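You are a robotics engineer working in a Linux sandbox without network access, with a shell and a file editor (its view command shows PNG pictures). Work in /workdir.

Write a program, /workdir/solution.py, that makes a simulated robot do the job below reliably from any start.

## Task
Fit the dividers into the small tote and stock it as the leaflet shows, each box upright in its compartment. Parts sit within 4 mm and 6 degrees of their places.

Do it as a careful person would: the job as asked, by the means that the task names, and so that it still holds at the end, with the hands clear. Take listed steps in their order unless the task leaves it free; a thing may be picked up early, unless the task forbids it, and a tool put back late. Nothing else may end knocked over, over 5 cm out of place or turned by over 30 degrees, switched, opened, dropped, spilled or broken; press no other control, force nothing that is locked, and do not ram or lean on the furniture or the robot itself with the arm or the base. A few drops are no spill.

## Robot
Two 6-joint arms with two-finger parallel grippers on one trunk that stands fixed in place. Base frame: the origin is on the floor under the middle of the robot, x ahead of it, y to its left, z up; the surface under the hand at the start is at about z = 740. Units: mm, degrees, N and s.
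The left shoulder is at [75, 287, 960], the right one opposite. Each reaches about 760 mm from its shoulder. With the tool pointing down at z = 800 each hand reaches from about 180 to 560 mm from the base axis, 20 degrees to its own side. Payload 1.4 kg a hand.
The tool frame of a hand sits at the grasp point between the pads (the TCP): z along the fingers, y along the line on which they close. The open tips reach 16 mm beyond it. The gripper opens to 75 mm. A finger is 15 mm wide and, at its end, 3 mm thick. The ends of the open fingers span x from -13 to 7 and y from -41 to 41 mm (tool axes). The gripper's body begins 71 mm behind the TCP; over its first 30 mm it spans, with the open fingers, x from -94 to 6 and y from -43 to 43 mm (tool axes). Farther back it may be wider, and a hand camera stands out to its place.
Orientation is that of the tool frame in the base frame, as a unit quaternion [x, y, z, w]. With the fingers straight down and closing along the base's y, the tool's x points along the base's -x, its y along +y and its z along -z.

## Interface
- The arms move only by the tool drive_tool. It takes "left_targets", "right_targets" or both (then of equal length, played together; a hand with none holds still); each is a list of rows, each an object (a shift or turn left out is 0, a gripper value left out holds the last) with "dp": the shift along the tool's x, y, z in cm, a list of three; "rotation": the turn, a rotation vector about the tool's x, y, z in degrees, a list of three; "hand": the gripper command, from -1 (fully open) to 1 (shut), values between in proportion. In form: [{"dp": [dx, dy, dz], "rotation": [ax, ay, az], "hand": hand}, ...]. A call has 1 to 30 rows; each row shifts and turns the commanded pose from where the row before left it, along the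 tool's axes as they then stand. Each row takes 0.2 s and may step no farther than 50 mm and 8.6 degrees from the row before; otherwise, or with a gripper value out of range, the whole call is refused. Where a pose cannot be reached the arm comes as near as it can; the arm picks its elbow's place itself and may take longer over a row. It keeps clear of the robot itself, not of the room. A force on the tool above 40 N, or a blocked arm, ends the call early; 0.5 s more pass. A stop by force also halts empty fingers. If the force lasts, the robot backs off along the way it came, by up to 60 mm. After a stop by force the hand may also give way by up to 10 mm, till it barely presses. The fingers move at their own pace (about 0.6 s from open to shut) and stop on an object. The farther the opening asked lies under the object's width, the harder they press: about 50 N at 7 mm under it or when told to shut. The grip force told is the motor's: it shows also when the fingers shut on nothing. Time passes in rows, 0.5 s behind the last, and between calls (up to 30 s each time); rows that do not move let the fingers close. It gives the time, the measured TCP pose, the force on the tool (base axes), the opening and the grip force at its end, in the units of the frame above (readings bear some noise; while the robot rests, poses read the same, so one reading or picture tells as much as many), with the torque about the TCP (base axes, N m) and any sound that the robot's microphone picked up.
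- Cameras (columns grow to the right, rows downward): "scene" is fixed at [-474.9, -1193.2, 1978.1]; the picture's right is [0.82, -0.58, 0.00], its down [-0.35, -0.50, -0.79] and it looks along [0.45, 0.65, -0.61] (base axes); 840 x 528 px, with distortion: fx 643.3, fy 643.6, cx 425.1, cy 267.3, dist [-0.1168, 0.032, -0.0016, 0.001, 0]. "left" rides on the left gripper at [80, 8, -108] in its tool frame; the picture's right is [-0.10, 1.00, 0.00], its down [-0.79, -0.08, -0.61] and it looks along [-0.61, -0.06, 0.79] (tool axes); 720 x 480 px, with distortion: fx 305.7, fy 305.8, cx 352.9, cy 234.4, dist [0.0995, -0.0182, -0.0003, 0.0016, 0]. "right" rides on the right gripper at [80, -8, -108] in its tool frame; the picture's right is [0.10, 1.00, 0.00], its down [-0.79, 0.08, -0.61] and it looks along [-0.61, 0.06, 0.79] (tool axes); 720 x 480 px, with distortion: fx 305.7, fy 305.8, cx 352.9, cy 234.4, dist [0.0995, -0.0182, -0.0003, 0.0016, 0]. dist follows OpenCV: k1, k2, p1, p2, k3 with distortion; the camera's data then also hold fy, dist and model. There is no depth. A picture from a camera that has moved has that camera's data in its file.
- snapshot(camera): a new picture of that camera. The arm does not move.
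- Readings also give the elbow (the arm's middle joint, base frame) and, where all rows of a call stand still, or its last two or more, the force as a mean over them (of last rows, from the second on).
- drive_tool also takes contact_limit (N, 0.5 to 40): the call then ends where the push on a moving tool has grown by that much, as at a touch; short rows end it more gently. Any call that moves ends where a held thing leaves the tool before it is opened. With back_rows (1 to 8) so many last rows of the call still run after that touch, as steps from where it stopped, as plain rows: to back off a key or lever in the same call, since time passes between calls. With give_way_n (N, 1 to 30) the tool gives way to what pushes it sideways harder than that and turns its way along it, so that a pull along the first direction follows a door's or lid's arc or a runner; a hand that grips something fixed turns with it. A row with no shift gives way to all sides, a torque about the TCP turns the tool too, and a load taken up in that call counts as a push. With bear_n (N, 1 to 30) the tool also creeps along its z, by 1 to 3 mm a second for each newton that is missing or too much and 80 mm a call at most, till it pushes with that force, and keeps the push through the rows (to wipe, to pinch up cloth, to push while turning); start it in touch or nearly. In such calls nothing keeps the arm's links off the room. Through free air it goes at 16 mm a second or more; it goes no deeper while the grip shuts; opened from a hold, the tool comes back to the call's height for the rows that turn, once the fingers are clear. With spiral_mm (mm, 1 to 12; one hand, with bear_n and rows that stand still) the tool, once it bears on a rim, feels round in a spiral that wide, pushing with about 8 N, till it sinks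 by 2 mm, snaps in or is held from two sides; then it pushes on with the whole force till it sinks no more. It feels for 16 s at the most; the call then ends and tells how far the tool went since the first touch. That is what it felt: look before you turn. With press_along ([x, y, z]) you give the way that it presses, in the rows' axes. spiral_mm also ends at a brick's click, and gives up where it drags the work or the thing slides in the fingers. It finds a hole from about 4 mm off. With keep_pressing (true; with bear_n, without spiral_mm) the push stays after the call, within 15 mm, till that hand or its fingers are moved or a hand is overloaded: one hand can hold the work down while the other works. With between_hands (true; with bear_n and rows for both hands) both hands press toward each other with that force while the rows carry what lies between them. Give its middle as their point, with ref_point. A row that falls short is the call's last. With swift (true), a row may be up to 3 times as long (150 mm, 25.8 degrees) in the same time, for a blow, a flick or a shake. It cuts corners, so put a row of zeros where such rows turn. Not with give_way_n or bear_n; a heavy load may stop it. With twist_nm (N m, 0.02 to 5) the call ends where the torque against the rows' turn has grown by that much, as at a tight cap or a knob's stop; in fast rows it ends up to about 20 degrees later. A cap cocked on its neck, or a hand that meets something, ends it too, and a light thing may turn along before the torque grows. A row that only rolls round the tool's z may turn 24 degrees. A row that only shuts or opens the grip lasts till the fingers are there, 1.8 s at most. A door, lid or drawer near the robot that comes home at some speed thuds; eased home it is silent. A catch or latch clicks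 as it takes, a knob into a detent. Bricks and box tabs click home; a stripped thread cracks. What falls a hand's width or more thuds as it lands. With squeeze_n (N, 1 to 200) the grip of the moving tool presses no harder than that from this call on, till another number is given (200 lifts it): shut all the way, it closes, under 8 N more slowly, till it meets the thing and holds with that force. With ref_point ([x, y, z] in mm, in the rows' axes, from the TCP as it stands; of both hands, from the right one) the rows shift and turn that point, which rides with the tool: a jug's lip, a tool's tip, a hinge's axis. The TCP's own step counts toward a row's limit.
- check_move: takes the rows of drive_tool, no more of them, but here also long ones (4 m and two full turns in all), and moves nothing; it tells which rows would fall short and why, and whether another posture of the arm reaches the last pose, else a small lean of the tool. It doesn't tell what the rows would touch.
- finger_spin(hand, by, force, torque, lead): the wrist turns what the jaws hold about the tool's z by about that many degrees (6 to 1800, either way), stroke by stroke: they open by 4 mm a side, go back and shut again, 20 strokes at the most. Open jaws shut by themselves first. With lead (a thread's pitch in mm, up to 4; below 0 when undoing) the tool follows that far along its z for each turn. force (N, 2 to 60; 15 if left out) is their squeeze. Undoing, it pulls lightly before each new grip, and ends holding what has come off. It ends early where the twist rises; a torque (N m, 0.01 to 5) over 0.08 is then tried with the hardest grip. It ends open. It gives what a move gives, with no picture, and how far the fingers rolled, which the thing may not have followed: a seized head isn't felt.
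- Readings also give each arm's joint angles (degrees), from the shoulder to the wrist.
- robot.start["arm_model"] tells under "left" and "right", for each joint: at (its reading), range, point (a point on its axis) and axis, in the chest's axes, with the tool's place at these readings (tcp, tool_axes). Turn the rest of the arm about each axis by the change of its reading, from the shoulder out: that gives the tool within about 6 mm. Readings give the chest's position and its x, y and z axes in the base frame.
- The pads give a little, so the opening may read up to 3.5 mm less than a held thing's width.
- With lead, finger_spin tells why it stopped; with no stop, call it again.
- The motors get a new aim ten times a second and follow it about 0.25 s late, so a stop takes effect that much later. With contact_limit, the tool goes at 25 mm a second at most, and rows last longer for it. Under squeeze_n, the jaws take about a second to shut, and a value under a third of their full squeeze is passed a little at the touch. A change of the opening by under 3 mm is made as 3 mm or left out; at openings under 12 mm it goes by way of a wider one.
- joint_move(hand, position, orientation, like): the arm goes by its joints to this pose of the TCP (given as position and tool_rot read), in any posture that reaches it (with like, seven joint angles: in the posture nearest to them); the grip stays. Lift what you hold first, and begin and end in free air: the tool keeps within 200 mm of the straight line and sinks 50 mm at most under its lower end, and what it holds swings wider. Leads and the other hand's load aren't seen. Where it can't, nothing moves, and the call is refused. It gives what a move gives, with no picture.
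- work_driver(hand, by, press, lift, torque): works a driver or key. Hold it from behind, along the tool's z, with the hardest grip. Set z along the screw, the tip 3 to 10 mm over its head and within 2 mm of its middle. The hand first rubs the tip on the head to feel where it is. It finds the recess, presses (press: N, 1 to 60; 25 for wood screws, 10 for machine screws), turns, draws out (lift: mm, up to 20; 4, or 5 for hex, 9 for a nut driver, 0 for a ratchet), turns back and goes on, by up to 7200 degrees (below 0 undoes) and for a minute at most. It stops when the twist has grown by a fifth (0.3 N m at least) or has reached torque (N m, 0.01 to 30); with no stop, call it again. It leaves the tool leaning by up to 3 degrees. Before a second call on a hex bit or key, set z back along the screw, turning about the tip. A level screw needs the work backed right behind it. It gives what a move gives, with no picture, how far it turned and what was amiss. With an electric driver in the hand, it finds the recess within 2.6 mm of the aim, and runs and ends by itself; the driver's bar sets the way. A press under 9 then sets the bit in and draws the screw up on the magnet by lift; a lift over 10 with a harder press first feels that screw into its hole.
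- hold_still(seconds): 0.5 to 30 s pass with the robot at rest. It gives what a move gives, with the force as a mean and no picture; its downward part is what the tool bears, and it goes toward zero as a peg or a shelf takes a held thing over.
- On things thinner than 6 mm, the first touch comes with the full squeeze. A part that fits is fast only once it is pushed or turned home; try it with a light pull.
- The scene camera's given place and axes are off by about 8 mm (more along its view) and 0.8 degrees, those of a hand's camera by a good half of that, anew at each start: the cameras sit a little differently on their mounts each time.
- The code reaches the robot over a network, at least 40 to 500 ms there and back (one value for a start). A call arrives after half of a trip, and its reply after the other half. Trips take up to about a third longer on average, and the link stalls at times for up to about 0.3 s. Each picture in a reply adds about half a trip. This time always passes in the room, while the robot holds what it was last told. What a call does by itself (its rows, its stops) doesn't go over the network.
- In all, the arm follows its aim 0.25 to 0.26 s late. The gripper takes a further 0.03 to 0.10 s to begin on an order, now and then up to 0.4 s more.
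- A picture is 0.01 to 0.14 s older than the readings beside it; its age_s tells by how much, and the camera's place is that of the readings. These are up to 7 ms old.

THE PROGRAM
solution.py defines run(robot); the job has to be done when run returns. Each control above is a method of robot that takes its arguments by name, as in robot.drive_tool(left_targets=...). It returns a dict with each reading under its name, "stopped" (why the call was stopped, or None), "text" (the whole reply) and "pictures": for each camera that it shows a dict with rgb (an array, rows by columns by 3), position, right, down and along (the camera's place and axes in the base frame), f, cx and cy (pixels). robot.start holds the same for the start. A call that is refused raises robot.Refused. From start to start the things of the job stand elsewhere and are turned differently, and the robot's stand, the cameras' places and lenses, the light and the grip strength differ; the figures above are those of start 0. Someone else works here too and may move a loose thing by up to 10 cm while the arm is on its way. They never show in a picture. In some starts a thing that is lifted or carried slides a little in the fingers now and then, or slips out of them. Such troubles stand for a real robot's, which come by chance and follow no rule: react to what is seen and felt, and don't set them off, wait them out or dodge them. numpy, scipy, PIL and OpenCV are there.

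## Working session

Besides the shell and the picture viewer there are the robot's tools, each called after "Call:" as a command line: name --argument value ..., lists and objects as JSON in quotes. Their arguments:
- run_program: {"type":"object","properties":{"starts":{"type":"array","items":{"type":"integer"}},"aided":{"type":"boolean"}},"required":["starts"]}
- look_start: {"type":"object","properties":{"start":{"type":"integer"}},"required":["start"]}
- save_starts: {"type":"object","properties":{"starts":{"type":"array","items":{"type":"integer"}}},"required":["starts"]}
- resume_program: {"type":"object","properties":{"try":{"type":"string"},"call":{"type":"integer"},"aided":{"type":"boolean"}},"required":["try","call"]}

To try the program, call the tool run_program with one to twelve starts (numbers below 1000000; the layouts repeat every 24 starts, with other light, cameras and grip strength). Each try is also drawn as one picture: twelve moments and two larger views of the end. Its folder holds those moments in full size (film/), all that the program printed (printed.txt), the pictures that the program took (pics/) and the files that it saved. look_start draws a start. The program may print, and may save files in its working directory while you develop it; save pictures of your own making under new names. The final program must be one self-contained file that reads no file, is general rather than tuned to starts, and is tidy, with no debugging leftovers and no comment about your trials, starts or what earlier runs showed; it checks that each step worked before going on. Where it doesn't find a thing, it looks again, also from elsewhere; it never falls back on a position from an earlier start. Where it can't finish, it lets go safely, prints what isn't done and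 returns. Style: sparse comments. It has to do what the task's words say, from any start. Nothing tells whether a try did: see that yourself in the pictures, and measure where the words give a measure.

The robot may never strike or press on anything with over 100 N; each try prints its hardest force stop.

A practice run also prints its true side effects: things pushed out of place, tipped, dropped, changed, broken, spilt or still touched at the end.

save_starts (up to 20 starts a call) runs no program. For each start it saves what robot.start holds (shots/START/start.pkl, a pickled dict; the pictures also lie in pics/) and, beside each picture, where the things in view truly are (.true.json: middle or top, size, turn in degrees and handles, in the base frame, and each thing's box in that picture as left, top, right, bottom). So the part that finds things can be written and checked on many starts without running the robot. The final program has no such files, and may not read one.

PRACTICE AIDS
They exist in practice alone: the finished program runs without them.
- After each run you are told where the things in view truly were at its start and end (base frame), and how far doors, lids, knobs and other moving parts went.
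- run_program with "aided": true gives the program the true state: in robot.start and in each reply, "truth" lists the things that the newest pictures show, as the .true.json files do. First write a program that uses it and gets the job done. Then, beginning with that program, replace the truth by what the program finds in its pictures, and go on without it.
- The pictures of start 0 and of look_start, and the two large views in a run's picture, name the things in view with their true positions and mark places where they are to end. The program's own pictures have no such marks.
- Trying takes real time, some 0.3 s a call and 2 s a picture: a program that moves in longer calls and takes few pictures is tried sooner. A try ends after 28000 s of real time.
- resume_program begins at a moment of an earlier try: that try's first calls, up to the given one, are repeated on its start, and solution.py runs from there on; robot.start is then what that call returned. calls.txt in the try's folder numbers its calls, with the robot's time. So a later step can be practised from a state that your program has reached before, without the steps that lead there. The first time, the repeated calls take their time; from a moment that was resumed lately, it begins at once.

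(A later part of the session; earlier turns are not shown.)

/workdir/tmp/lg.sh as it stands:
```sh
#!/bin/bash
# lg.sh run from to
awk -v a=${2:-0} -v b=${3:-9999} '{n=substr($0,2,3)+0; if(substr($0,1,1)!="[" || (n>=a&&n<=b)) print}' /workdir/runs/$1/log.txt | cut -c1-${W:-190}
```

Call:
run_program --starts '[144,148,149,151,160,165,166,169]' --aided true

```text
start 144: the program ran to its end; ended at 2240 s after 793 calls; force stops 0; side effects: none; picture: runs/023_start144/film.png
truly, at the start (base frame, mm): small tote middle [454.0, -41.0, 775.0], turned 90.0 degrees; long divider middle [186.0, -32.0, 776.0], turned -91.0 degrees; long divider middle [230.0, -33.0, 776.0], turned -91.0 degrees; short divider middle [358.0, 251.0, 776.0], turned -82.0 degrees; short divider middle [401.0, 257.0, 776.0], turned -82.0 degrees; short divider middle [445.0, 263.0, 776.0], turned -82.0 degrees; candle bulb box middle [205.0, -234.0, 788.0], turned 155.0 degrees; candle bulb box middle [629.0, 241.0, 788.0], turned 171.0 degrees; gauze box middle [285.0, -278.0, 787.0], turned -3.0 degrees; loose tea box middle [294.0, -72.0, 786.0], turned -171.0 degrees; hand cream box middle [430.0, -327.0, 784.0], turned 92.0 degrees; ear plug box middle [549.0, -480.0, 783.0], turned 164.0 degrees; loose tea box middle [272.0, 449.0, 786.0], turned -160.0 degrees; hand cream box middle [389.0, -257.0, 784.0], turned -94.0 degrees; ear plug box middle [348.0, -418.0, 783.0], turned 125.0 degrees; small battery box middle [602.0, -359.0, 782.0], turned -41.0 degrees
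truly, at the end (base frame, mm): small tote middle [454.0, -40.0, 775.0], turned 90.0 degrees; long divider middle [421.0, -40.0, 774.0], turned -90.0 degrees; long divider middle [486.0, -40.0, 774.0], turned -90.0 degrees; short divider middle [454.0, -114.0, 774.0], turned 0.0 degrees; short divider middle [454.0, -40.0, 774.0], turned 0.0 degrees; short divider middle [453.0, 34.0, 774.0], turned 0.0 degrees; candle bulb box middle [519.0, -2.0, 792.0], turned -90.0 degrees; candle bulb box middle [519.0, 71.0, 792.0], turned -180.0 degrees; gauze box middle [519.0, -76.0, 791.0], turned -90.0 degrees; loose tea box middle [519.0, -152.0, 790.0], turned -180.0 degrees; hand cream box middle [388.0, 71.0, 788.0], turned 90.0 degrees; ear plug box middle [454.0, -3.0, 787.0], turned 180.0 degrees; loose tea box middle [454.0, -152.0, 790.0], turned 1.0 degrees; hand cream box middle [453.0, 73.0, 788.0], turned -90.0 degrees; ear plug box middle [389.0, -3.0, 787.0], turned 180.0 degrees; small battery box middle [388.0, -150.0, 786.0], turned 0.0 degrees
the long divider is not where it was
not found: long
the red box is not where it was
the green box is not seen at its place
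the green box is not seen at its place
The tote is divided and stocked.
pictures 319 calls 793 sim 2239.5 real 1815

start 148: the program ran to its end; ended at 1982 s after 728 calls; force stops 0; side effects: none; picture: runs/023_start148/film.png
truly, at the start (base frame, mm): small tote middle [488.0, 36.0, 775.0], turned -81.0 degrees; long divider middle [245.0, 18.0, 776.0], turned -103.0 degrees; long divider middle [288.0, 8.0, 776.0], turned -103.0 degrees; short divider middle [371.0, 404.0, 776.0], turned -122.0 degrees; short divider middle [408.0, 381.0, 776.0], turned -122.0 degrees; short divider middle [445.0, 357.0, 776.0], turned -122.0 degrees; candle bulb box middle [565.0, -236.0, 788.0], turned -49.0 degrees; candle bulb box middle [283.0, 212.0, 788.0], turned -78.0 degrees; gauze box middle [402.0, -441.0, 787.0], turned -119.0 degrees; loose tea box middle [625.0, -347.0, 786.0], turned 84.0 degrees; hand cream box middle [291.0, -447.0, 784.0], turned 174.0 degrees; ear plug box middle [223.0, -296.0, 783.0], turned -162.0 degrees; loose tea box middle [610.0, 392.0, 786.0], turned 159.0 degrees; hand cream box middle [719.0, -222.0, 784.0], turned 112.0 degrees; ear plug box middle [348.0, -350.0, 783.0], turned -155.0 degrees; small battery box middle [429.0, -286.0, 782.0], turned -12.0 degrees
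truly, at the end (base frame, mm): small tote middle [489.0, 35.0, 775.0], turned -81.0 degrees; long divider middle [457.0, 29.0, 774.0], turned -81.0 degrees; long divider middle [522.0, 39.0, 774.0], turned -81.0 degrees; short divider middle [478.0, 108.0, 774.0], turned -171.0 degrees; short divider middle [489.0, 35.0, 774.0], turned -171.0 degrees; short divider middle [500.0, -39.0, 774.0], turned -171.0 degrees; candle bulb box middle [548.0, 80.0, 792.0], turned 8.0 degrees; candle bulb box middle [537.0, 154.0, 792.0], turned 9.0 degrees; gauze box middle [560.0, 10.0, 791.0], turned -171.0 degrees; loose tea box middle [571.0, -65.0, 790.0], turned 99.0 degrees; hand cream box middle [472.0, 144.0, 788.0], turned -81.0 degrees; ear plug box middle [418.0, 61.0, 787.0], turned -81.0 degrees; loose tea box middle [506.0, -74.0, 790.0], turned -171.0 degrees; hand cream box middle [407.0, 135.0, 788.0], turned 99.0 degrees; ear plug box middle [483.0, 72.0, 787.0], turned -81.0 degrees; small battery box middle [429.0, -12.0, 786.0], turned 9.0 degrees
the purple box is not seen at its place
right arm: stopped in row 8 (right hand): the held thing left the tool; the commanded pose is now the measured one
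The tote is divided and stocked.
pictures 294 calls 728 sim 1982.0 real 1639

start 149: the program ran to its end; ended at 1720 s after 648 calls; force stops 0; side effects: none; picture: runs/023_start149/film.png
truly, at the start (base frame, mm): small tote middle [455.0, 41.0, 775.0], turned 94.0 degrees; long divider middle [245.0, -16.0, 776.0], turned -80.0 degrees; long divider middle [288.0, -8.0, 776.0], turned -80.0 degrees; short divider middle [467.0, 337.0, 776.0], turned -68.0 degrees; short divider middle [507.0, 353.0, 776.0], turned -68.0 degrees; short divider middle [548.0, 370.0, 776.0], turned -68.0 degrees; candle bulb box middle [311.0, -328.0, 788.0], turned 28.0 degrees; candle bulb box middle [264.0, 224.0, 788.0], turned 147.0 degrees; gauze box middle [605.0, -380.0, 787.0], turned 44.0 degrees; loose tea box middle [244.0, -437.0, 786.0], turned 143.0 degrees; hand cream box middle [513.0, -208.0, 784.0], turned -117.0 degrees; ear plug box middle [426.0, -484.0, 783.0], turned 20.0 degrees; loose tea box middle [291.0, 365.0, 786.0], turned -119.0 degrees; hand cream box middle [419.0, -197.0, 784.0], turned 39.0 degrees; ear plug box middle [419.0, -336.0, 783.0], turned 94.0 degrees; small battery box middle [635.0, -260.0, 782.0], turned -65.0 degrees
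truly, at the end (base frame, mm): small tote middle [455.0, 41.0, 775.0], turned 94.0 degrees; long divider middle [422.0, 38.0, 774.0], turned -86.0 degrees; long divider middle [488.0, 43.0, 774.0], turned -86.0 degrees; short divider middle [455.0, 41.0, 774.0], turned 4.0 degrees; short divider middle [449.0, 114.0, 774.0], turned 4.0 degrees; short divider middle [460.0, -34.0, 774.0], turned 4.0 degrees; candle bulb box middle [517.0, 82.0, 792.0], turned 94.0 degrees; candle bulb box middle [513.0, 156.0, 792.0], turned -86.0 degrees; gauze box middle [522.0, 7.0, 791.0], turned 4.0 degrees; loose tea box middle [528.0, -65.0, 790.0], turned 94.0 degrees; hand cream box middle [380.0, 147.0, 788.0], turned -86.0 degrees; ear plug box middle [452.0, 77.0, 787.0], turned 94.0 degrees; loose tea box middle [463.0, -71.0, 790.0], turned -176.0 degrees; hand cream box middle [446.0, 152.0, 788.0], turned 94.0 degrees; ear plug box middle [385.0, 72.0, 787.0], turned -176.0 degrees; small battery box middle [398.0, -74.0, 786.0], turned -86.0 degrees
The tote is divided and stocked.
pictures 269 calls 648 sim 1720.4 real 1528

start 151: the program ran to its end; ended at 1776 s after 597 calls; force stops 0; side effects: none; picture: runs/023_start151/film.png
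truly, at the start (base frame, mm): small tote middle [447.0, -132.0, 775.0], turned -92.0 degrees; long divider middle [238.0, -186.0, 776.0], turned -77.0 degrees; long divider middle [281.0, -177.0, 776.0], turned -77.0 degrees; short divider middle [468.0, 174.0, 776.0], turned -107.0 degrees; short divider middle [510.0, 161.0, 776.0], turned -107.0 degrees; short divider middle [552.0, 149.0, 776.0], turned -107.0 degrees; candle bulb box middle [339.0, -633.0, 788.0], turned 45.0 degrees; candle bulb box middle [260.0, 277.0, 788.0], turned -162.0 degrees; gauze box middle [405.0, -340.0, 787.0], turned -69.0 degrees; loose tea box middle [242.0, -429.0, 786.0], turned 35.0 degrees; hand cream box middle [697.0, -537.0, 784.0], turned 7.0 degrees; ear plug box middle [473.0, -534.0, 783.0], turned -95.0 degrees; loose tea box middle [355.0, 197.0, 786.0], turned -76.0 degrees; hand cream box middle [698.0, -456.0, 784.0], turned -103.0 degrees; ear plug box middle [514.0, -349.0, 783.0], turned 96.0 degrees; small battery box middle [392.0, -443.0, 782.0], turned 117.0 degrees
truly, at the end (base frame, mm): small tote middle [447.0, -131.0, 775.0], turned -92.0 degrees; long divider middle [414.0, -130.0, 774.0], turned 88.0 degrees; long divider middle [480.0, -133.0, 774.0], turned -92.0 degrees; short divider middle [444.0, -206.0, 774.0], turned 178.0 degrees; short divider middle [450.0, -57.0, 774.0], turned -2.0 degrees; short divider middle [447.0, -132.0, 774.0], turned -2.0 degrees; candle bulb box middle [514.0, -97.0, 792.0], turned 88.0 degrees; candle bulb box middle [519.0, -24.0, 792.0], turned -92.0 degrees; gauze box middle [511.0, -171.0, 791.0], turned -3.0 degrees; loose tea box middle [507.0, -246.0, 790.0], turned -3.0 degrees; hand cream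 box middle [450.0, -19.0, 788.0], turned -2.0 degrees; ear plug box middle [448.0, -94.0, 787.0], turned -92.0 degrees; loose tea box middle [442.0, -242.0, 790.0], turned -93.0 degrees; hand cream box middle [385.0, -17.0, 788.0], turned -93.0 degrees; ear plug box middle [384.0, -92.0, 787.0], turned -3.0 degrees; small battery box middle [380.0, -166.0, 786.0], turned 177.0 degrees
The tote is divided and stocked.
pictures 250 calls 597 sim 1775.8 real 1450

start 160: the program ran to its end; ended at 1699 s after 599 calls; force stops 0; side effects: none; picture: runs/023_start160/film.png
truly, at the start (base frame, mm): small tote middle [451.0, 91.0, 775.0], turned -90.0 degrees; long divider middle [265.0, 79.0, 776.0], turned -87.0 degrees; long divider middle [309.0, 82.0, 776.0], turned -87.0 degrees; short divider middle [448.0, 417.0, 776.0], turned -119.0 degrees; short divider middle [486.0, 396.0, 776.0], turned -119.0 degrees; short divider middle [525.0, 374.0, 776.0], turned -119.0 degrees; candle bulb box middle [336.0, -460.0, 788.0], turned 105.0 degrees; candle bulb box middle [267.0, 299.0, 788.0], turned 92.0 degrees; gauze box middle [346.0, -384.0, 787.0], turned 84.0 degrees; loose tea box middle [321.0, -295.0, 786.0], turned 163.0 degrees; hand cream box middle [291.0, -117.0, 784.0], turned 12.0 degrees; ear plug box middle [235.0, -303.0, 783.0], turned 1.0 degrees; loose tea box middle [319.0, 440.0, 786.0], turned -163.0 degrees; hand cream box middle [521.0, -132.0, 784.0], turned -103.0 degrees; ear plug box middle [610.0, -253.0, 783.0], turned -27.0 degrees; small battery box middle [536.0, -391.0, 782.0], turned 72.0 degrees
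truly, at the end (base frame, mm): small tote middle [452.0, 91.0, 775.0], turned -90.0 degrees; long divider middle [419.0, 91.0, 774.0], turned -90.0 degrees; long divider middle [485.0, 91.0, 774.0], turned 90.0 degrees; short divider middle [453.0, 166.0, 774.0], turned 180.0 degrees; short divider middle [451.0, 16.0, 774.0], turned 180.0 degrees; short divider middle [452.0, 91.0, 774.0], turned 180.0 degrees; candle bulb box middle [519.0, 127.0, 792.0], turned 180.0 degrees; candle bulb box middle [518.0, 202.0, 792.0], turned 0.0 degrees; gauze box middle [517.0, 53.0, 791.0], turned 180.0 degrees; loose tea box middle [515.0, -22.0, 790.0], turned 180.0 degrees; hand cream box middle [452.0, 202.0, 788.0], turned -90.0 degrees; ear plug box middle [453.0, 128.0, 787.0], turned 89.0 degrees; loose tea box middle [450.0, -20.0, 790.0], turned 180.0 degrees; hand cream box middle [386.0, 203.0, 788.0], turned -91.0 degrees; ear plug box middle [386.0, 128.0, 787.0], turned -91.0 degrees; small battery box middle [386.0, -21.0, 786.0], turned 0.0 degrees
The tote is divided and stocked.
pictures 249 calls 599 sim 1699.3 real 1507

start 165: the program ran to its end; ended at 1600 s after 619 calls; force stops 0; side effects: none; picture: runs/023_start165/film.png
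truly, at the start (base frame, mm): small tote middle [455.0, 30.0, 775.0], turned -90.0 degrees; long divider middle [256.0, 149.0, 776.0], turned -83.0 degrees; long divider middle [300.0, 154.0, 776.0], turned -83.0 degrees; short divider middle [430.0, 355.0, 776.0], turned -65.0 degrees; short divider middle [470.0, 374.0, 776.0], turned -65.0 degrees; short divider middle [509.0, 393.0, 776.0], turned -65.0 degrees; candle bulb box middle [422.0, -476.0, 788.0], turned 4.0 degrees; candle bulb box middle [628.0, 243.0, 788.0], turned -85.0 degrees; gauze box middle [375.0, -226.0, 787.0], turned 100.0 degrees; loose tea box middle [538.0, -464.0, 786.0], turned 72.0 degrees; hand cream box middle [576.0, -209.0, 784.0], turned 127.0 degrees; ear plug box middle [577.0, -298.0, 783.0], turned 121.0 degrees; loose tea box middle [717.0, 302.0, 786.0], turned 53.0 degrees; hand cream box middle [281.0, -401.0, 784.0], turned -103.0 degrees; ear plug box middle [249.0, -312.0, 783.0], turned 151.0 degrees; small battery box middle [465.0, -301.0, 782.0], turned -128.0 degrees
truly, at the end (base frame, mm): small tote middle [455.0, 30.0, 775.0], turned -90.0 degrees; long divider middle [422.0, 30.0, 774.0], turned -90.0 degrees; long divider middle [487.0, 30.0, 774.0], turned -90.0 degrees; short divider middle [455.0, 30.0, 774.0], turned 0.0 degrees; short divider middle [454.0, 104.0, 774.0], turned 0.0 degrees; short divider middle [455.0, -44.0, 774.0], turned 0.0 degrees; candle bulb box middle [521.0, 67.0, 792.0], turned 0.0 degrees; candle bulb box middle [518.0, 141.0, 792.0], turned -90.0 degrees; gauze box middle [521.0, -7.0, 791.0], turned 90.0 degrees; loose tea box middle [519.0, -81.0, 790.0], turned 90.0 degrees; hand cream box middle [389.0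, 141.0, 788.0], turned 90.0 degrees; ear plug box middle [453.0, 67.0, 787.0], turned 90.0 degrees; loose tea box middle [456.0, -82.0, 790.0], turned 90.0 degrees; hand cream box middle [455.0, 140.0, 788.0], turned 90.0 degrees; ear plug box middle [390.0, 67.0, 787.0], turned 90.0 degrees; small battery box middle [389.0, -82.0, 786.0], turned 180.0 degrees
The tote is divided and stocked.
pictures 257 calls 619 sim 1599.7 real 1474

start 166: the program ran to its end; ended at 1532 s after 580 calls; force stops 0; side effects: none; picture: runs/023_start166/film.png
truly, at the start (base frame, mm): small tote middle [441.0, -12.0, 775.0], turned -90.0 degrees; long divider middle [218.0, -1.0, 776.0], turned -94.0 degrees; long divider middle [262.0, -4.0, 776.0], turned -94.0 degrees; short divider middle [461.0, 321.0, 776.0], turned -107.0 degrees; short divider middle [503.0, 308.0, 776.0], turned -107.0 degrees; short divider middle [545.0, 295.0, 776.0], turned -107.0 degrees; candle bulb box middle [466.0, -257.0, 788.0], turned -86.0 degrees; candle bulb box middle [304.0, 270.0, 788.0], turned -142.0 degrees; gauze box middle [518.0, -363.0, 787.0], turned 50.0 degrees; loose tea box middle [653.0, -444.0, 786.0], turned 20.0 degrees; hand cream box middle [630.0, -255.0, 784.0], turned -41.0 degrees; ear plug box middle [391.0, -400.0, 783.0], turned -154.0 degrees; loose tea box middle [335.0, 484.0, 786.0], turned 129.0 degrees; hand cream box middle [335.0, -240.0, 784.0], turned -166.0 degrees; ear plug box middle [269.0, -315.0, 783.0], turned 5.0 degrees; small battery box middle [263.0, -414.0, 782.0], turned -147.0 degrees
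truly, at the end (base frame, mm): small tote middle [441.0, -12.0, 775.0], turned -90.0 degrees; long divider middle [409.0, -13.0, 774.0], turned -90.0 degrees; long divider middle [475.0, -13.0, 774.0], turned -90.0 degrees; short divider middle [441.0, 62.0, 774.0], turned -180.0 degrees; short divider middle [442.0, -87.0, 774.0], turned -180.0 degrees; short divider middle [442.0, -13.0, 774.0], turned -180.0 degrees; candle bulb box middle [506.0, 24.0, 792.0], turned -90.0 degrees; candle bulb box middle [505.0, 99.0, 792.0], turned -90.0 degrees; gauze box middle [507.0, -49.0, 791.0], turned 90.0 degrees; loose tea box middle [506.0, -123.0, 790.0], turned 0.0 degrees; hand cream box middle [375.0, 99.0, 788.0], turned 0.0 degrees; ear plug box middle [442.0, 25.0, 787.0], turned -90.0 degrees; loose tea box middle [443.0, -125.0, 790.0], turned 91.0 degrees; hand cream box middle [441.0, 99.0, 788.0], turned -89.0 degrees; ear plug box middle [376.0, 24.0, 787.0], turned 0.0 degrees; small battery box middle [376.0, -49.0, 786.0], turned -90.0 degrees
The tote is divided and stocked.
pictures 244 calls 580 sim 1531.4 real 1409

start 169: the program ran to its end; ended at 1952 s after 721 calls; force stops 0; side effects: none; picture: runs/023_start169/film.png
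truly, at the start (base frame, mm): small tote middle [533.0, 65.0, 775.0], turned -87.0 degrees; long divider middle [316.0, -25.0, 776.0], turned -93.0 degrees; long divider middle [360.0, -28.0, 776.0], turned -93.0 degrees; short divider middle [503.0, 396.0, 776.0], turned -89.0 degrees; short divider middle [547.0, 396.0, 776.0], turned -89.0 degrees; short divider middle [591.0, 397.0, 776.0], turned -89.0 degrees; candle bulb box middle [471.0, -272.0, 788.0], turned 108.0 degrees; candle bulb box middle [396.0, 317.0, 788.0], turned -174.0 degrees; gauze box middle [596.0, -209.0, 787.0], turned -127.0 degrees; loose tea box middle [358.0, -236.0, 786.0], turned 114.0 degrees; hand cream box middle [588.0, -348.0, 784.0], turned 13.0 degrees; ear plug box middle [481.0, -374.0, 783.0], turned 109.0 degrees; loose tea box middle [283.0, 203.0, 786.0], turned -74.0 degrees; hand cream box middle [475.0, -185.0, 784.0], turned 49.0 degrees; ear plug box middle [385.0, -336.0, 783.0], turned 174.0 degrees; small battery box middle [739.0, -371.0, 782.0], turned -97.0 degrees
truly, at the end (base frame, mm): small tote middle [535.0, 62.0, 775.0], turned -87.0 degrees; long divider middle [503.0, 61.0, 774.0], turned -87.0 degrees; long divider middle [569.0, 63.0, 774.0], turned -87.0 degrees; short divider middle [533.0, 136.0, 774.0], turned -178.0 degrees; short divider middle [536.0, 62.0, 774.0], turned -177.0 degrees; short divider middle [539.0, -12.0, 774.0], turned -177.0 degrees; candle bulb box middle [598.0, 177.0, 792.0], turned -177.0 degrees; candle bulb box middle [601.0, 101.0, 792.0], turned -87.0 degrees; gauze box middle [602.0, 28.0, 791.0], turned -87.0 degrees; loose tea box middle [539.0, -48.0, 790.0], turned 93.0 degrees; hand cream box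 middle [464.0, 171.0, 788.0], turned 3.0 degrees; ear plug box middle [468.0, 97.0, 787.0], turned -178.0 degrees; loose tea box middle [606.0, -46.0, 790.0], turned -177.0 degrees; hand cream box middle [530.0, 175.0, 788.0], turned -87.0 degrees; ear plug box middle [534.0, 99.0, 787.0], turned -177.0 degrees; small battery box middle [470.0, 22.0, 786.0], turned -87.0 degrees
the short divider is not where it was
right arm: stopped in row 6 (right hand): the held thing left the tool; the commanded pose is now the measured one
The tote is divided and stocked.
pictures 290 calls 721 sim 1952.0 real 1655
```

```bash
cd /workdir; grep -h MEMORY runs/023*/log.txt | tr '\n' ' '; echo; sed -i 's/print(run,\*\[f"{w}{log.count(w)}".*$/print(run[-3:],*[f"{w[:3]}{log.count(w)}" for w in ("RETRY","MISHAP","CORRECT","forget","REFUSED","SOUND")],"|",*[o for o in out if "?" in o or np.hypot(*map(float,o[3:].split("(")[0].split(",")))>2.4 or np.hypot(*map(float,o[:-1].split("(")[1].split(",")))>2])/' tmp/fin.py; OMP_NUM_THREADS=1 python3 tmp/fin.py $(cd runs; ls -d 023*) 2>&1 | cut -c1-260;  grep -E "RETRY|MISHAP|CORRECT|STOPPED|SOUND" runs/023*/log.txt | cut -c15-150 | sed 's/.log.txt//'
```

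```text
[319] MEMORY 450 cpu 421 [294] MEMORY 450 cpu 329 [269] MEMORY 452 cpu 313 [250] MEMORY 452 cpu 291 [249] MEMORY 452 cpu 325 [257] MEMORY 450 cpu 312 [244] MEMORY 451 cpu 289 [290] MEMORY 451 cpu 365 
144 RET0 MIS5 COR1 for1 REF0 SOU0 | gr ?(-0.5,0.2)
148 RET2 MIS2 COR1 for0 REF0 SOU0 | gr ?(-0.0,-0.4)
149 RET1 MIS0 COR0 for0 REF0 SOU0 | gr ?(-0.4,-0.1)
151 RET0 MIS0 COR0 for0 REF0 SOU0 | bl 3,-2(1.9,-0.7) gr ?(-0.3,0.4)
160 RET0 MIS0 COR0 for0 REF0 SOU0 | re -3,-2(-1.5,-1.2) gr ?(-1.0,-0.6)
165 RET0 MIS0 COR1 for0 REF0 SOU0 | bl -3,-0(-2.4,0.1) gr ?(-0.4,0.7)
166 RET0 MIS0 COR0 for0 REF0 SOU0 | re 2,-2(1.1,-1.1) gr ?(-0.8,1.0)
169 RET1 MIS2 COR0 for1 REF0 SOU0 | bl 3,0(1.8,-0.0) bl 2,-2(1.3,-0.9) gr ?(-0.5,0.7)
144:[ 47] MISHAP the long divider is not where it was
144:[ 78] MISHAP not found: long
144:[276] CORRECT red 7.25 [ -1.44   7.16  -0.29   0.04  -0.2  -23.56]
144:[279] MISHAP the red box is not where it was
144:[283] MISHAP the green box is not seen at its place
144:[287] MISHAP the green box is not seen at its place
148:[ 81] RETRY the short divider does not go into its slots
148:[214] CORRECT orange 7.22 [-2.74 -1.45  0.04  0.   -0.17  0.04]
148:[244] MISHAP the purple box is not seen at its place
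148:[248] STOPPED stopped in row 8 (right hand): the held thing left the tool; the commanded pose is now the measured one
148:[248] RETRY right arm: stopped in row 8 (right hand): the held thing left the tool; the commanded pose is now the measured o
148:[248] MISHAP right arm: stopped in row 8 (right hand): the held thing left the tool; the commanded pose is now the measured 
149:[ 86] RETRY the short divider does not go into its slots
165:[213] CORRECT blue 1.0 [ 4.16  0.21 -0.29  0.09 -0.07  2.7 ]
169:[ 89] MISHAP the short divider is not where it was
169:[158] STOPPED stopped in row 6 (right hand): the held thing left the tool; the commanded pose is now the measured one
169:[158] RETRY right arm: stopped in row 6 (right hand): the held thing left the tool; the commanded pose is now the measured o
169:[158] MISHAP right arm: stopped in row 6 (right hand): the held thing left the tool; the commanded pose is now the measured 
```

```bash
cd /workdir && W=190 tmp/lg.sh 023_start144 266 290 | grep -v "review.*False False"; echo; W=190 tmp/lg.sh 023_start148 240 246; echo;  W=190 tmp/lg.sh 023_start165 206 214
```

```text
[266]   see r 0.5 ora0.97 red0.89 red0.83 pin1.00 tot0.92 lea0.97
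[267]   see r 0.5 ora1.00 red0.87 red0.79 pin0.97 pur1.00 tot0.90 lea1.00
[268]   see r 1.2 ora0.94 red0.83 red0.76 pin0.90 pur1.00 tot0.86 lea1.00
[268]         review red 0.83 0.25 41 0.83 0.78 [ -0.4   0.8   0.    0.    0.  -11.8] True True
[268] steer 0.59 [1.78 0.06 0.2  0.   0.23 0.05]
[268] grip 51.3
[269]   see r 1.1 ora*1.00 red0.49 red0.88 lon0.96 pin0.98 gre0.96 tot0.85 blu0.79 lea1.00
[269]         lettering 600 0.99 0.97 [ 0.4 -0.   0.2 -0.1  0.1  0. ] True
[269] hold 51.3 [ -2.35  -0.05  36.67   0.01 150.09   0.03] False
[270]   see r 1.2 ora*1.00 red0.34 red0.73 sho1.00 sho0.94 lon0.93 pin0.97 sho1.00 lon0.91 tot0.86 pur0.88 blu0.96 lea1.00
[270]         lettering 600 0.99 0.99 [ 0.  0. -0. -0.  0. -0.] True
[270] hold 51.3 [ -2.3   -0.02  36.67   0.01 150.06   0.03] False
[271]   see r 1.3 ora*1.00 red0.33 red0.82 sho0.95 sho0.94 lon0.91 pin0.98 sho0.97 lon0.92 tot0.86 pur0.82 blu0.96 lea1.00
[271]         lettering 600 0.99 1.0 [-0. -0.  0.  0. -0.  0.] True
[271] steer 0.46 [ 0.1   0.75 -1.05 -0.3  -0.12 -0.01]
[272]   see r 1.1 ora*1.00 red0.41 red0.86 sho1.00 sho1.00 lon0.97 pin0.95 sho1.00 lon0.89 tot0.89 pur0.90 blu1.00 lea1.00
[272]         lettering 600 0.99 0.99 [-0. -0.  0.  0.  0.  0.] True
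[272] steer 0.66 [ 2.2  -0.68  1.76  0.31  0.2  -0.04]
[273]   see r 1.0 ora*1.00 red0.81 sho1.00 sho1.00 lon1.00 pin1.00 blu1.00 sho1.00 lon1.00 ora0.97 tot0.95 pur0.96 lea1.00
[273]         lettering 530 0.97 0.97 [ 0.  -0.  -0.   0.  -0.1 -0. ] True
[273]         review red 0.56 0.38 34 0.81 0.73 [ -2.    7.1   0.    0.    0.  -11.6] True True
[273] steer 0.52 [ 0.94 -0.28  0.67 -0.   -0.01  0.06]
[273] down [-0.47 -0.26  2.45  0.04 -0.01 -0.05]
[274]   see r 0.9 ora1.00 red0.53 red0.85 sho0.97 sho0.94 lon0.92 pin0.95 blu1.00 sho0.98 lon0.90 ora1.00 tot0.91 pur0.81 blu0.75 lea0.99
[274] SET [-0.95 -0.22  0.16 -0.   -0.16  0.25]
[275]   see r 3.6 red0.15 red0.09 sho0.04 lon0.26 gre0.86 lon0.00 gre0.18 tot0.22 lea0.73
[275]         locate 0.4 [np.False_, np.True_, np.False_]
[275]         locate 1.2 [np.False_, np.True_, np.True_]
[276]   see l 1.3 sho1.00 sho0.77 lon0.89 pin0.93 pur1.00 lon0.96 gre0.71 pur0.82 blu0.62 lea0.91 red0.20 red0.74 tot0.75 sho0.45
[276] CORRECT red 7.25 [ -1.44   7.16  -0.29   0.04  -0.2  -23.56]
[277]   see r 0.9 sho0.93 lon0.83 pin0.90 blu0.65 lea1.00 red0.28 red0.84 tot0.76
[278]   see r 0.8 sho0.96 lon0.85 pin0.87 blu0.65 lea1.00 red0.32 red0.84 tot0.76
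[279]   see r 0.9 sho0.95 lon0.85 pin0.87 blu0.65 lea1.00 red0.81 red0.84 tot0.85
[279] MISHAP the red box is not where it was
[280]   see r 0.7 sho0.55 sho0.47 lon1.00 pin0.95 gre0.82 lea1.00 red0.73 red0.87 lon1.00 tot0.79
[280] MOVE green right 4.62 [   0.      0.     35.   -127.28  127.28    0.  ] [ 202.48 -402.82  782.05   -0.06   -0.05  -86.48] [388.05 -68.83 786.07] False
[281]   see r 1.1 sho1.00 lon1.00 gre0.14 pin1.00 pur0.95 gre0.84 pur0.87 blu0.82 red1.00 lon0.98 tot0.94
[282]   see r 1.1 sho1.00 lon1.00 gre0.11 pin1.00 pur0.97 gre0.84 pur0.87 blu0.82 red1.00 lon0.98 tot0.94
[283]   see r 1.2 sho1.00 lon0.95 gre0.11 pin1.00 pur0.97 gre0.84 pur0.83 blu0.79 red0.95 lon1.00 tot0.93
[283] MISHAP the green box is not seen at its place
[284]   see r 0.5 tot1.00 gre1.00
[284]         new green [ 203. -403.  782.] 0.93 0.83 54.0 True
[284]         top green 3 3
[284] MOVE green right 11.53 [   0.      0.     36.15 -116.4   116.4    20.53] [ 203.16 -402.72  782.     -0.     -0.    -85.93] [388.09 -68.82 786.07] False
[285]   see r 1.2 sho1.00 lon0.95 pin0.94 pur0.90 blu0.93 gre0.88 ora0.94 pur0.88 blu0.82 lea1.00 sho1.00 lon0.92 tot0.93 gre0.27
[286]   see r 1.1 sho1.00 lon0.91 pin1.00 pur0.89 blu0.96 gre0.88 ora0.94 pur0.88 blu0.78 lea1.00 sho1.00 lon0.96 tot0.93 gre0.27
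[287]   see r 1.2 sho1.00 lon0.95 pin1.00 pur0.92 blu0.91 gre0.88 ora0.94 pur0.90 blu0.82 lea1.00 sho1.00 lon0.94 tot0.93 gre0.27
[287] MISHAP the green box is not seen at its place
[288]   see r 0.4 pur1.00 gre1.00
[288]         new green [ 203. -403.  782.] 0.93 0.86 75.0 True
[288]         top green 4 4
[288] MOVE green right 17.47 [   0.      0.     36.15  116.4  -116.4    20.53] [ 203.46 -403.03  782.01   -0.     -0.    -86.4 ] [ 230. -245.  782.] False
[289]   see r 0.7 pur0.50 tot1.00 gre1.00
[289]         review purple 0.5 0.5 32 0.76 0.76 [ 1.6  1.6  0.   0.   0.  -6. ] True False
[289]         review purple 0.5 0.5 32 0.76 0.76 [ 1.7  1.7  0.   0.   0.  -6.1] True False
[289]         top green 8 5
[290]   see r 0.3 gre0.99 pur0.43
[290]         top green 10 5

[240]   see r 1.6 red0.94 lon0.97 sho1.00 sho1.00 sho1.00 lea1.00 ora0.80 red0.86 pur*1.00 pin1.00 lon0.96 blu0.95 tot0.94
[240]         lettering 362 0.98 0.98 [ 0.  -0.  -0.  -0.   0.1 -0. ] True
[240] steer 0.63 [ 0.83  0.85  0.54 -0.06  0.   -0.16]
[240] down [-0.47  0.75  2.57 -0.05 -0.01  0.16]
[241]   see r 0.7 red0.72 lon0.95 sho0.97 sho0.97 blu0.84 sho0.98 lea0.88 ora0.83 ora1.00 red0.87 pur0.98 pin0.93 lon0.90 blu0.94 tot0.91
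[241] SET [-0.4   0.86  0.16  0.05 -0.11  0.14]
[241] MOVE purple right 13.07 [   0.      0.     37.15 -177.27    0.     31.26] [ 211.07 -296.31  783.02   -0.06    0.01  -71.71] [407.39  59.65 787.13] False
[242]   see r 0.9 sho1.00 sho1.00 sho1.00 ora1.00 pur0.88 lon0.96 gre0.90 pur0.04 tot0.98
[242]         review purple 0.04 0.0 74 0.04 0.0 [-0.  0.  0.  0.  0.  0.] False False
[242]         review purple 0.04 0.0 74 0.04 0.0 [-0.  0.  0.  0.  0.  0.] False False
[243]   see r 2.0 sho1.00 sho1.00 sho1.00 ora1.00 pur0.84 lon0.96 gre0.97 pur0.08 tot0.97
[243]         review purple 0.08 0.0 74 0.08 0.0 [-0.  0.  0.  0.  0.  0.] False False
[243]         review purple 0.08 0.0 74 0.08 0.0 [-0.  0.  0.  0.  0.  0.] False False
[244]   see r 1.1 sho1.00 sho1.00 sho1.00 ora1.00 pur0.88 lon0.96 gre0.99 pur0.01 tot0.98
[244]         review purple 0.01 0.0 74 0.01 0.0 [-0.  0.  0.  0.  0.  0.] False False
[244]         review purple 0.01 0.0 74 1.0 1.0 [53.1 15.9  0.   0.   0.   0.7] False False
[244] MISHAP the purple box is not seen at its place
[245]   see r 0.8 gre0.95 lea1.00 ora0.96 red0.93 gre0.74 tot0.96 pur1.00
[245]         review green 0.6 0.52 30 0.74 0.69 [-1.2  1.4  0.   0.   0.  -3.1] True True
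[245]         new purple [ 242. -343.  783.] 1.0 1.0 47.0 True
[245]         top purple 0 0
[245] MOVE orange right 11.86 [  0.    0.   36.1   0.  129.    0. ] [ 707.83 -224.61  783.67   -0.12   -0.22   21.23] [395.9  133.1  788.13] False
[246]   see r 0.5 lea1.00 ora1.00

[206]   see r 1.1 blu1.00 pin1.00 lea1.00 red0.79 pur*1.00 ora0.79 tot0.85 blu0.35
[206]         lettering 600 0.98 0.98 [ 0.1  0.1 -0.1  0.1 -0.   0. ] True
[206] hold 50.4 [  0.55  -0.    35.72   0.04 143.11  -0.03] False
[207]   see r 1.3 sho1.00 pin0.79 lea1.00 ora0.88 red0.82 sho1.00 lon0.89 pur*1.00 ora0.78 red0.88 tot0.80 blu0.93
[207]         lettering 600 0.97 0.74 [ 0.2 -0.1 -1.7  0.  -1.7 -0.1] True
[207]         review blue 0.31 0.0 29 0.93 1.0 [ 3.4 -0.   0.   0.   0.   2.4] True True
[207] hold 50.4 [  1.02   0.06  37.08  -0.12 144.71  -0.06] False
[208]   see r 1.4 sho1.00 pin0.81 lea1.00 ora0.86 red0.83 sho0.96 lon0.98 sho0.88 pur*1.00 ora0.81 red0.76 blu1.00 tot0.88
[208]         lettering 600 0.97 0.97 [ 0.1 -0.   0.   0.  -0.2  0. ] True
[208]         review red 0.76 0.3 34 0.76 0.2 [-0.   0.1  0.   0.   0.  -0.1] False False
[208] steer 0.96 [ 1.7  -1.8   0.07  0.08 -0.13 -0.18]
[209]   see r 1.8 sho0.97 pin0.78 lea1.00 ora0.77 red0.85 sho0.98 lon0.84 sho1.00 lon0.92 pur*1.00 ora0.77 red0.66 blu1.00 tot0.86
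[209]         lettering 600 0.97 0.95 [ 0.4  0.   0.1  0.1 -0.1  0. ] True
[209]         review red 0.85 0.33 52 0.85 0.33 [-0.   0.   0.   0.   0.  -0.4] False False
[209]         review red 0.66 0.29 35 0.66 0.29 [ 0.  0. -0. -0. -0. -0.] False False
[209] steer 0.48 [ 0.36  1.14  0.38 -0.05 -0.1   0.08]
[210]   see r 1.4 blu0.94 sho1.00 pin0.81 lea1.00 ora0.79 red0.83 sho1.00 lon0.91 sho1.00 lon0.93 pur*1.00 red0.72 tot0.90
[210]         lettering 514 0.97 0.96 [ 0.2 -0.1 -0.1 -0.  -0.1  0. ] True
[210]         review red 0.83 0.22 47 0.83 0.22 [-0.  0. -0.  0. -0. -0.] False False
[210] steer 0.21 [ 0.16  0.26 -0.03  0.02 -0.1  -0.  ]
[210] down [-0.09  0.25  3.43 -0.02 -0.1  -0.01]
[211]   see r 1.3 blu0.90 sho0.97 pin0.72 lea1.00 ora0.83 red0.83 sho0.84 lon0.88 sho0.94 lon0.96 pur0.92 ora0.79 red0.76 tot0.86 blu0.72
[211]         review red 0.83 0.33 52 0.85 0.33 [-0.   0.   0.   0.   0.  -0.1] False False
[211]         review short 0.84 0.3 63 0.83 0.2 [-0.1 -0.3  0.1  0.3  0.  -0. ] False False
[211]         review red 0.76 0.31 37 0.76 0.31 [-0.  0.  0.  0.  0.  0.] False False
[211] SET [-1.31  0.31 -0.04 -0.   -0.13  0.16]
[212]   see l 0.7 blu0.73 pin0.79 lea1.00 ora0.93 sho0.65 lon0.85 sho0.85 lon0.94 pur0.89 tot0.85 blu0.71
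[212]         review leaflet 0.87 0.33 63 1.0 1.0 [ 0.  -0.6  0.   0.   0.  -0. ] True True
[213]   see r 1.3 blu0.62 sho0.51 pin0.80 lea1.00 ora0.98 sho0.84 lon0.85 sho0.90 lon0.85 pur0.59 tot0.76 blu0.73
[213]         review blue 0.62 0.25 80 0.62 0.25 [ 0. -0. -0.  0. -0. -0.] False False
[213]         review short 0.51 0.45 46 0.3 0.28 [ 0. -0. -0. -0.  0.  0.] False False
[213]         review purple 0.59 0.31 69 0.59 0.31 [-0.  0. -0. -0. -0. -0.] False False
[213]         review blue 0.73 0.29 64 0.72 0.25 [-0.   0.2  0.   0.   0.  -0.3] False False
[213] CORRECT blue 1.0 [ 4.16  0.21 -0.29  0.09 -0.07  2.7 ]
[214]   see l 0.6 blu0.74 pin0.93 lea1.00 ora1.00 lon0.90 sho0.97 pur0.91 tot0.89 blu0.93
```

```bash
cd /workdir && wc -l mod/*.py && cat build.sh && ls runs | tail -20 && ls src
```

```text
    90 mod/a_geom.py
    79 mod/b_kin.py
   144 mod/c_shapes.py
   132 mod/d_view.py
   213 mod/e_model.py
   603 mod/f_world.py
   174 mod/g_arm.py
   129 mod/h_job.py
   248 mod/i_plan.py
   471 mod/j_do.py
   100 mod/z_debug.py
  2383 total
#!/bin/bash
cd /workdir; cat mod/[a-y]_*.py $1 mod/z_debug.py > solution.py; python -c "import ast;ast.parse(open('solution.py').read())"; wc -l solution.py
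021_start134
021_start137
021_start140
021_start143
022_start145
022_start147
022_start149
022_start150
022_start153
022_start155
022_start159
022_start162
023_start144
023_start148
023_start149
023_start151
023_start160
023_start165
023_start166
023_start169
exp2.py
exp_base.py
j_do_old.py
kin.py
mod_v1
mod_v2
mod_v3
mod_v4
mod_v5
mod_v5b
mod_v6
mod_v7
mod_v8
mod_v9
```

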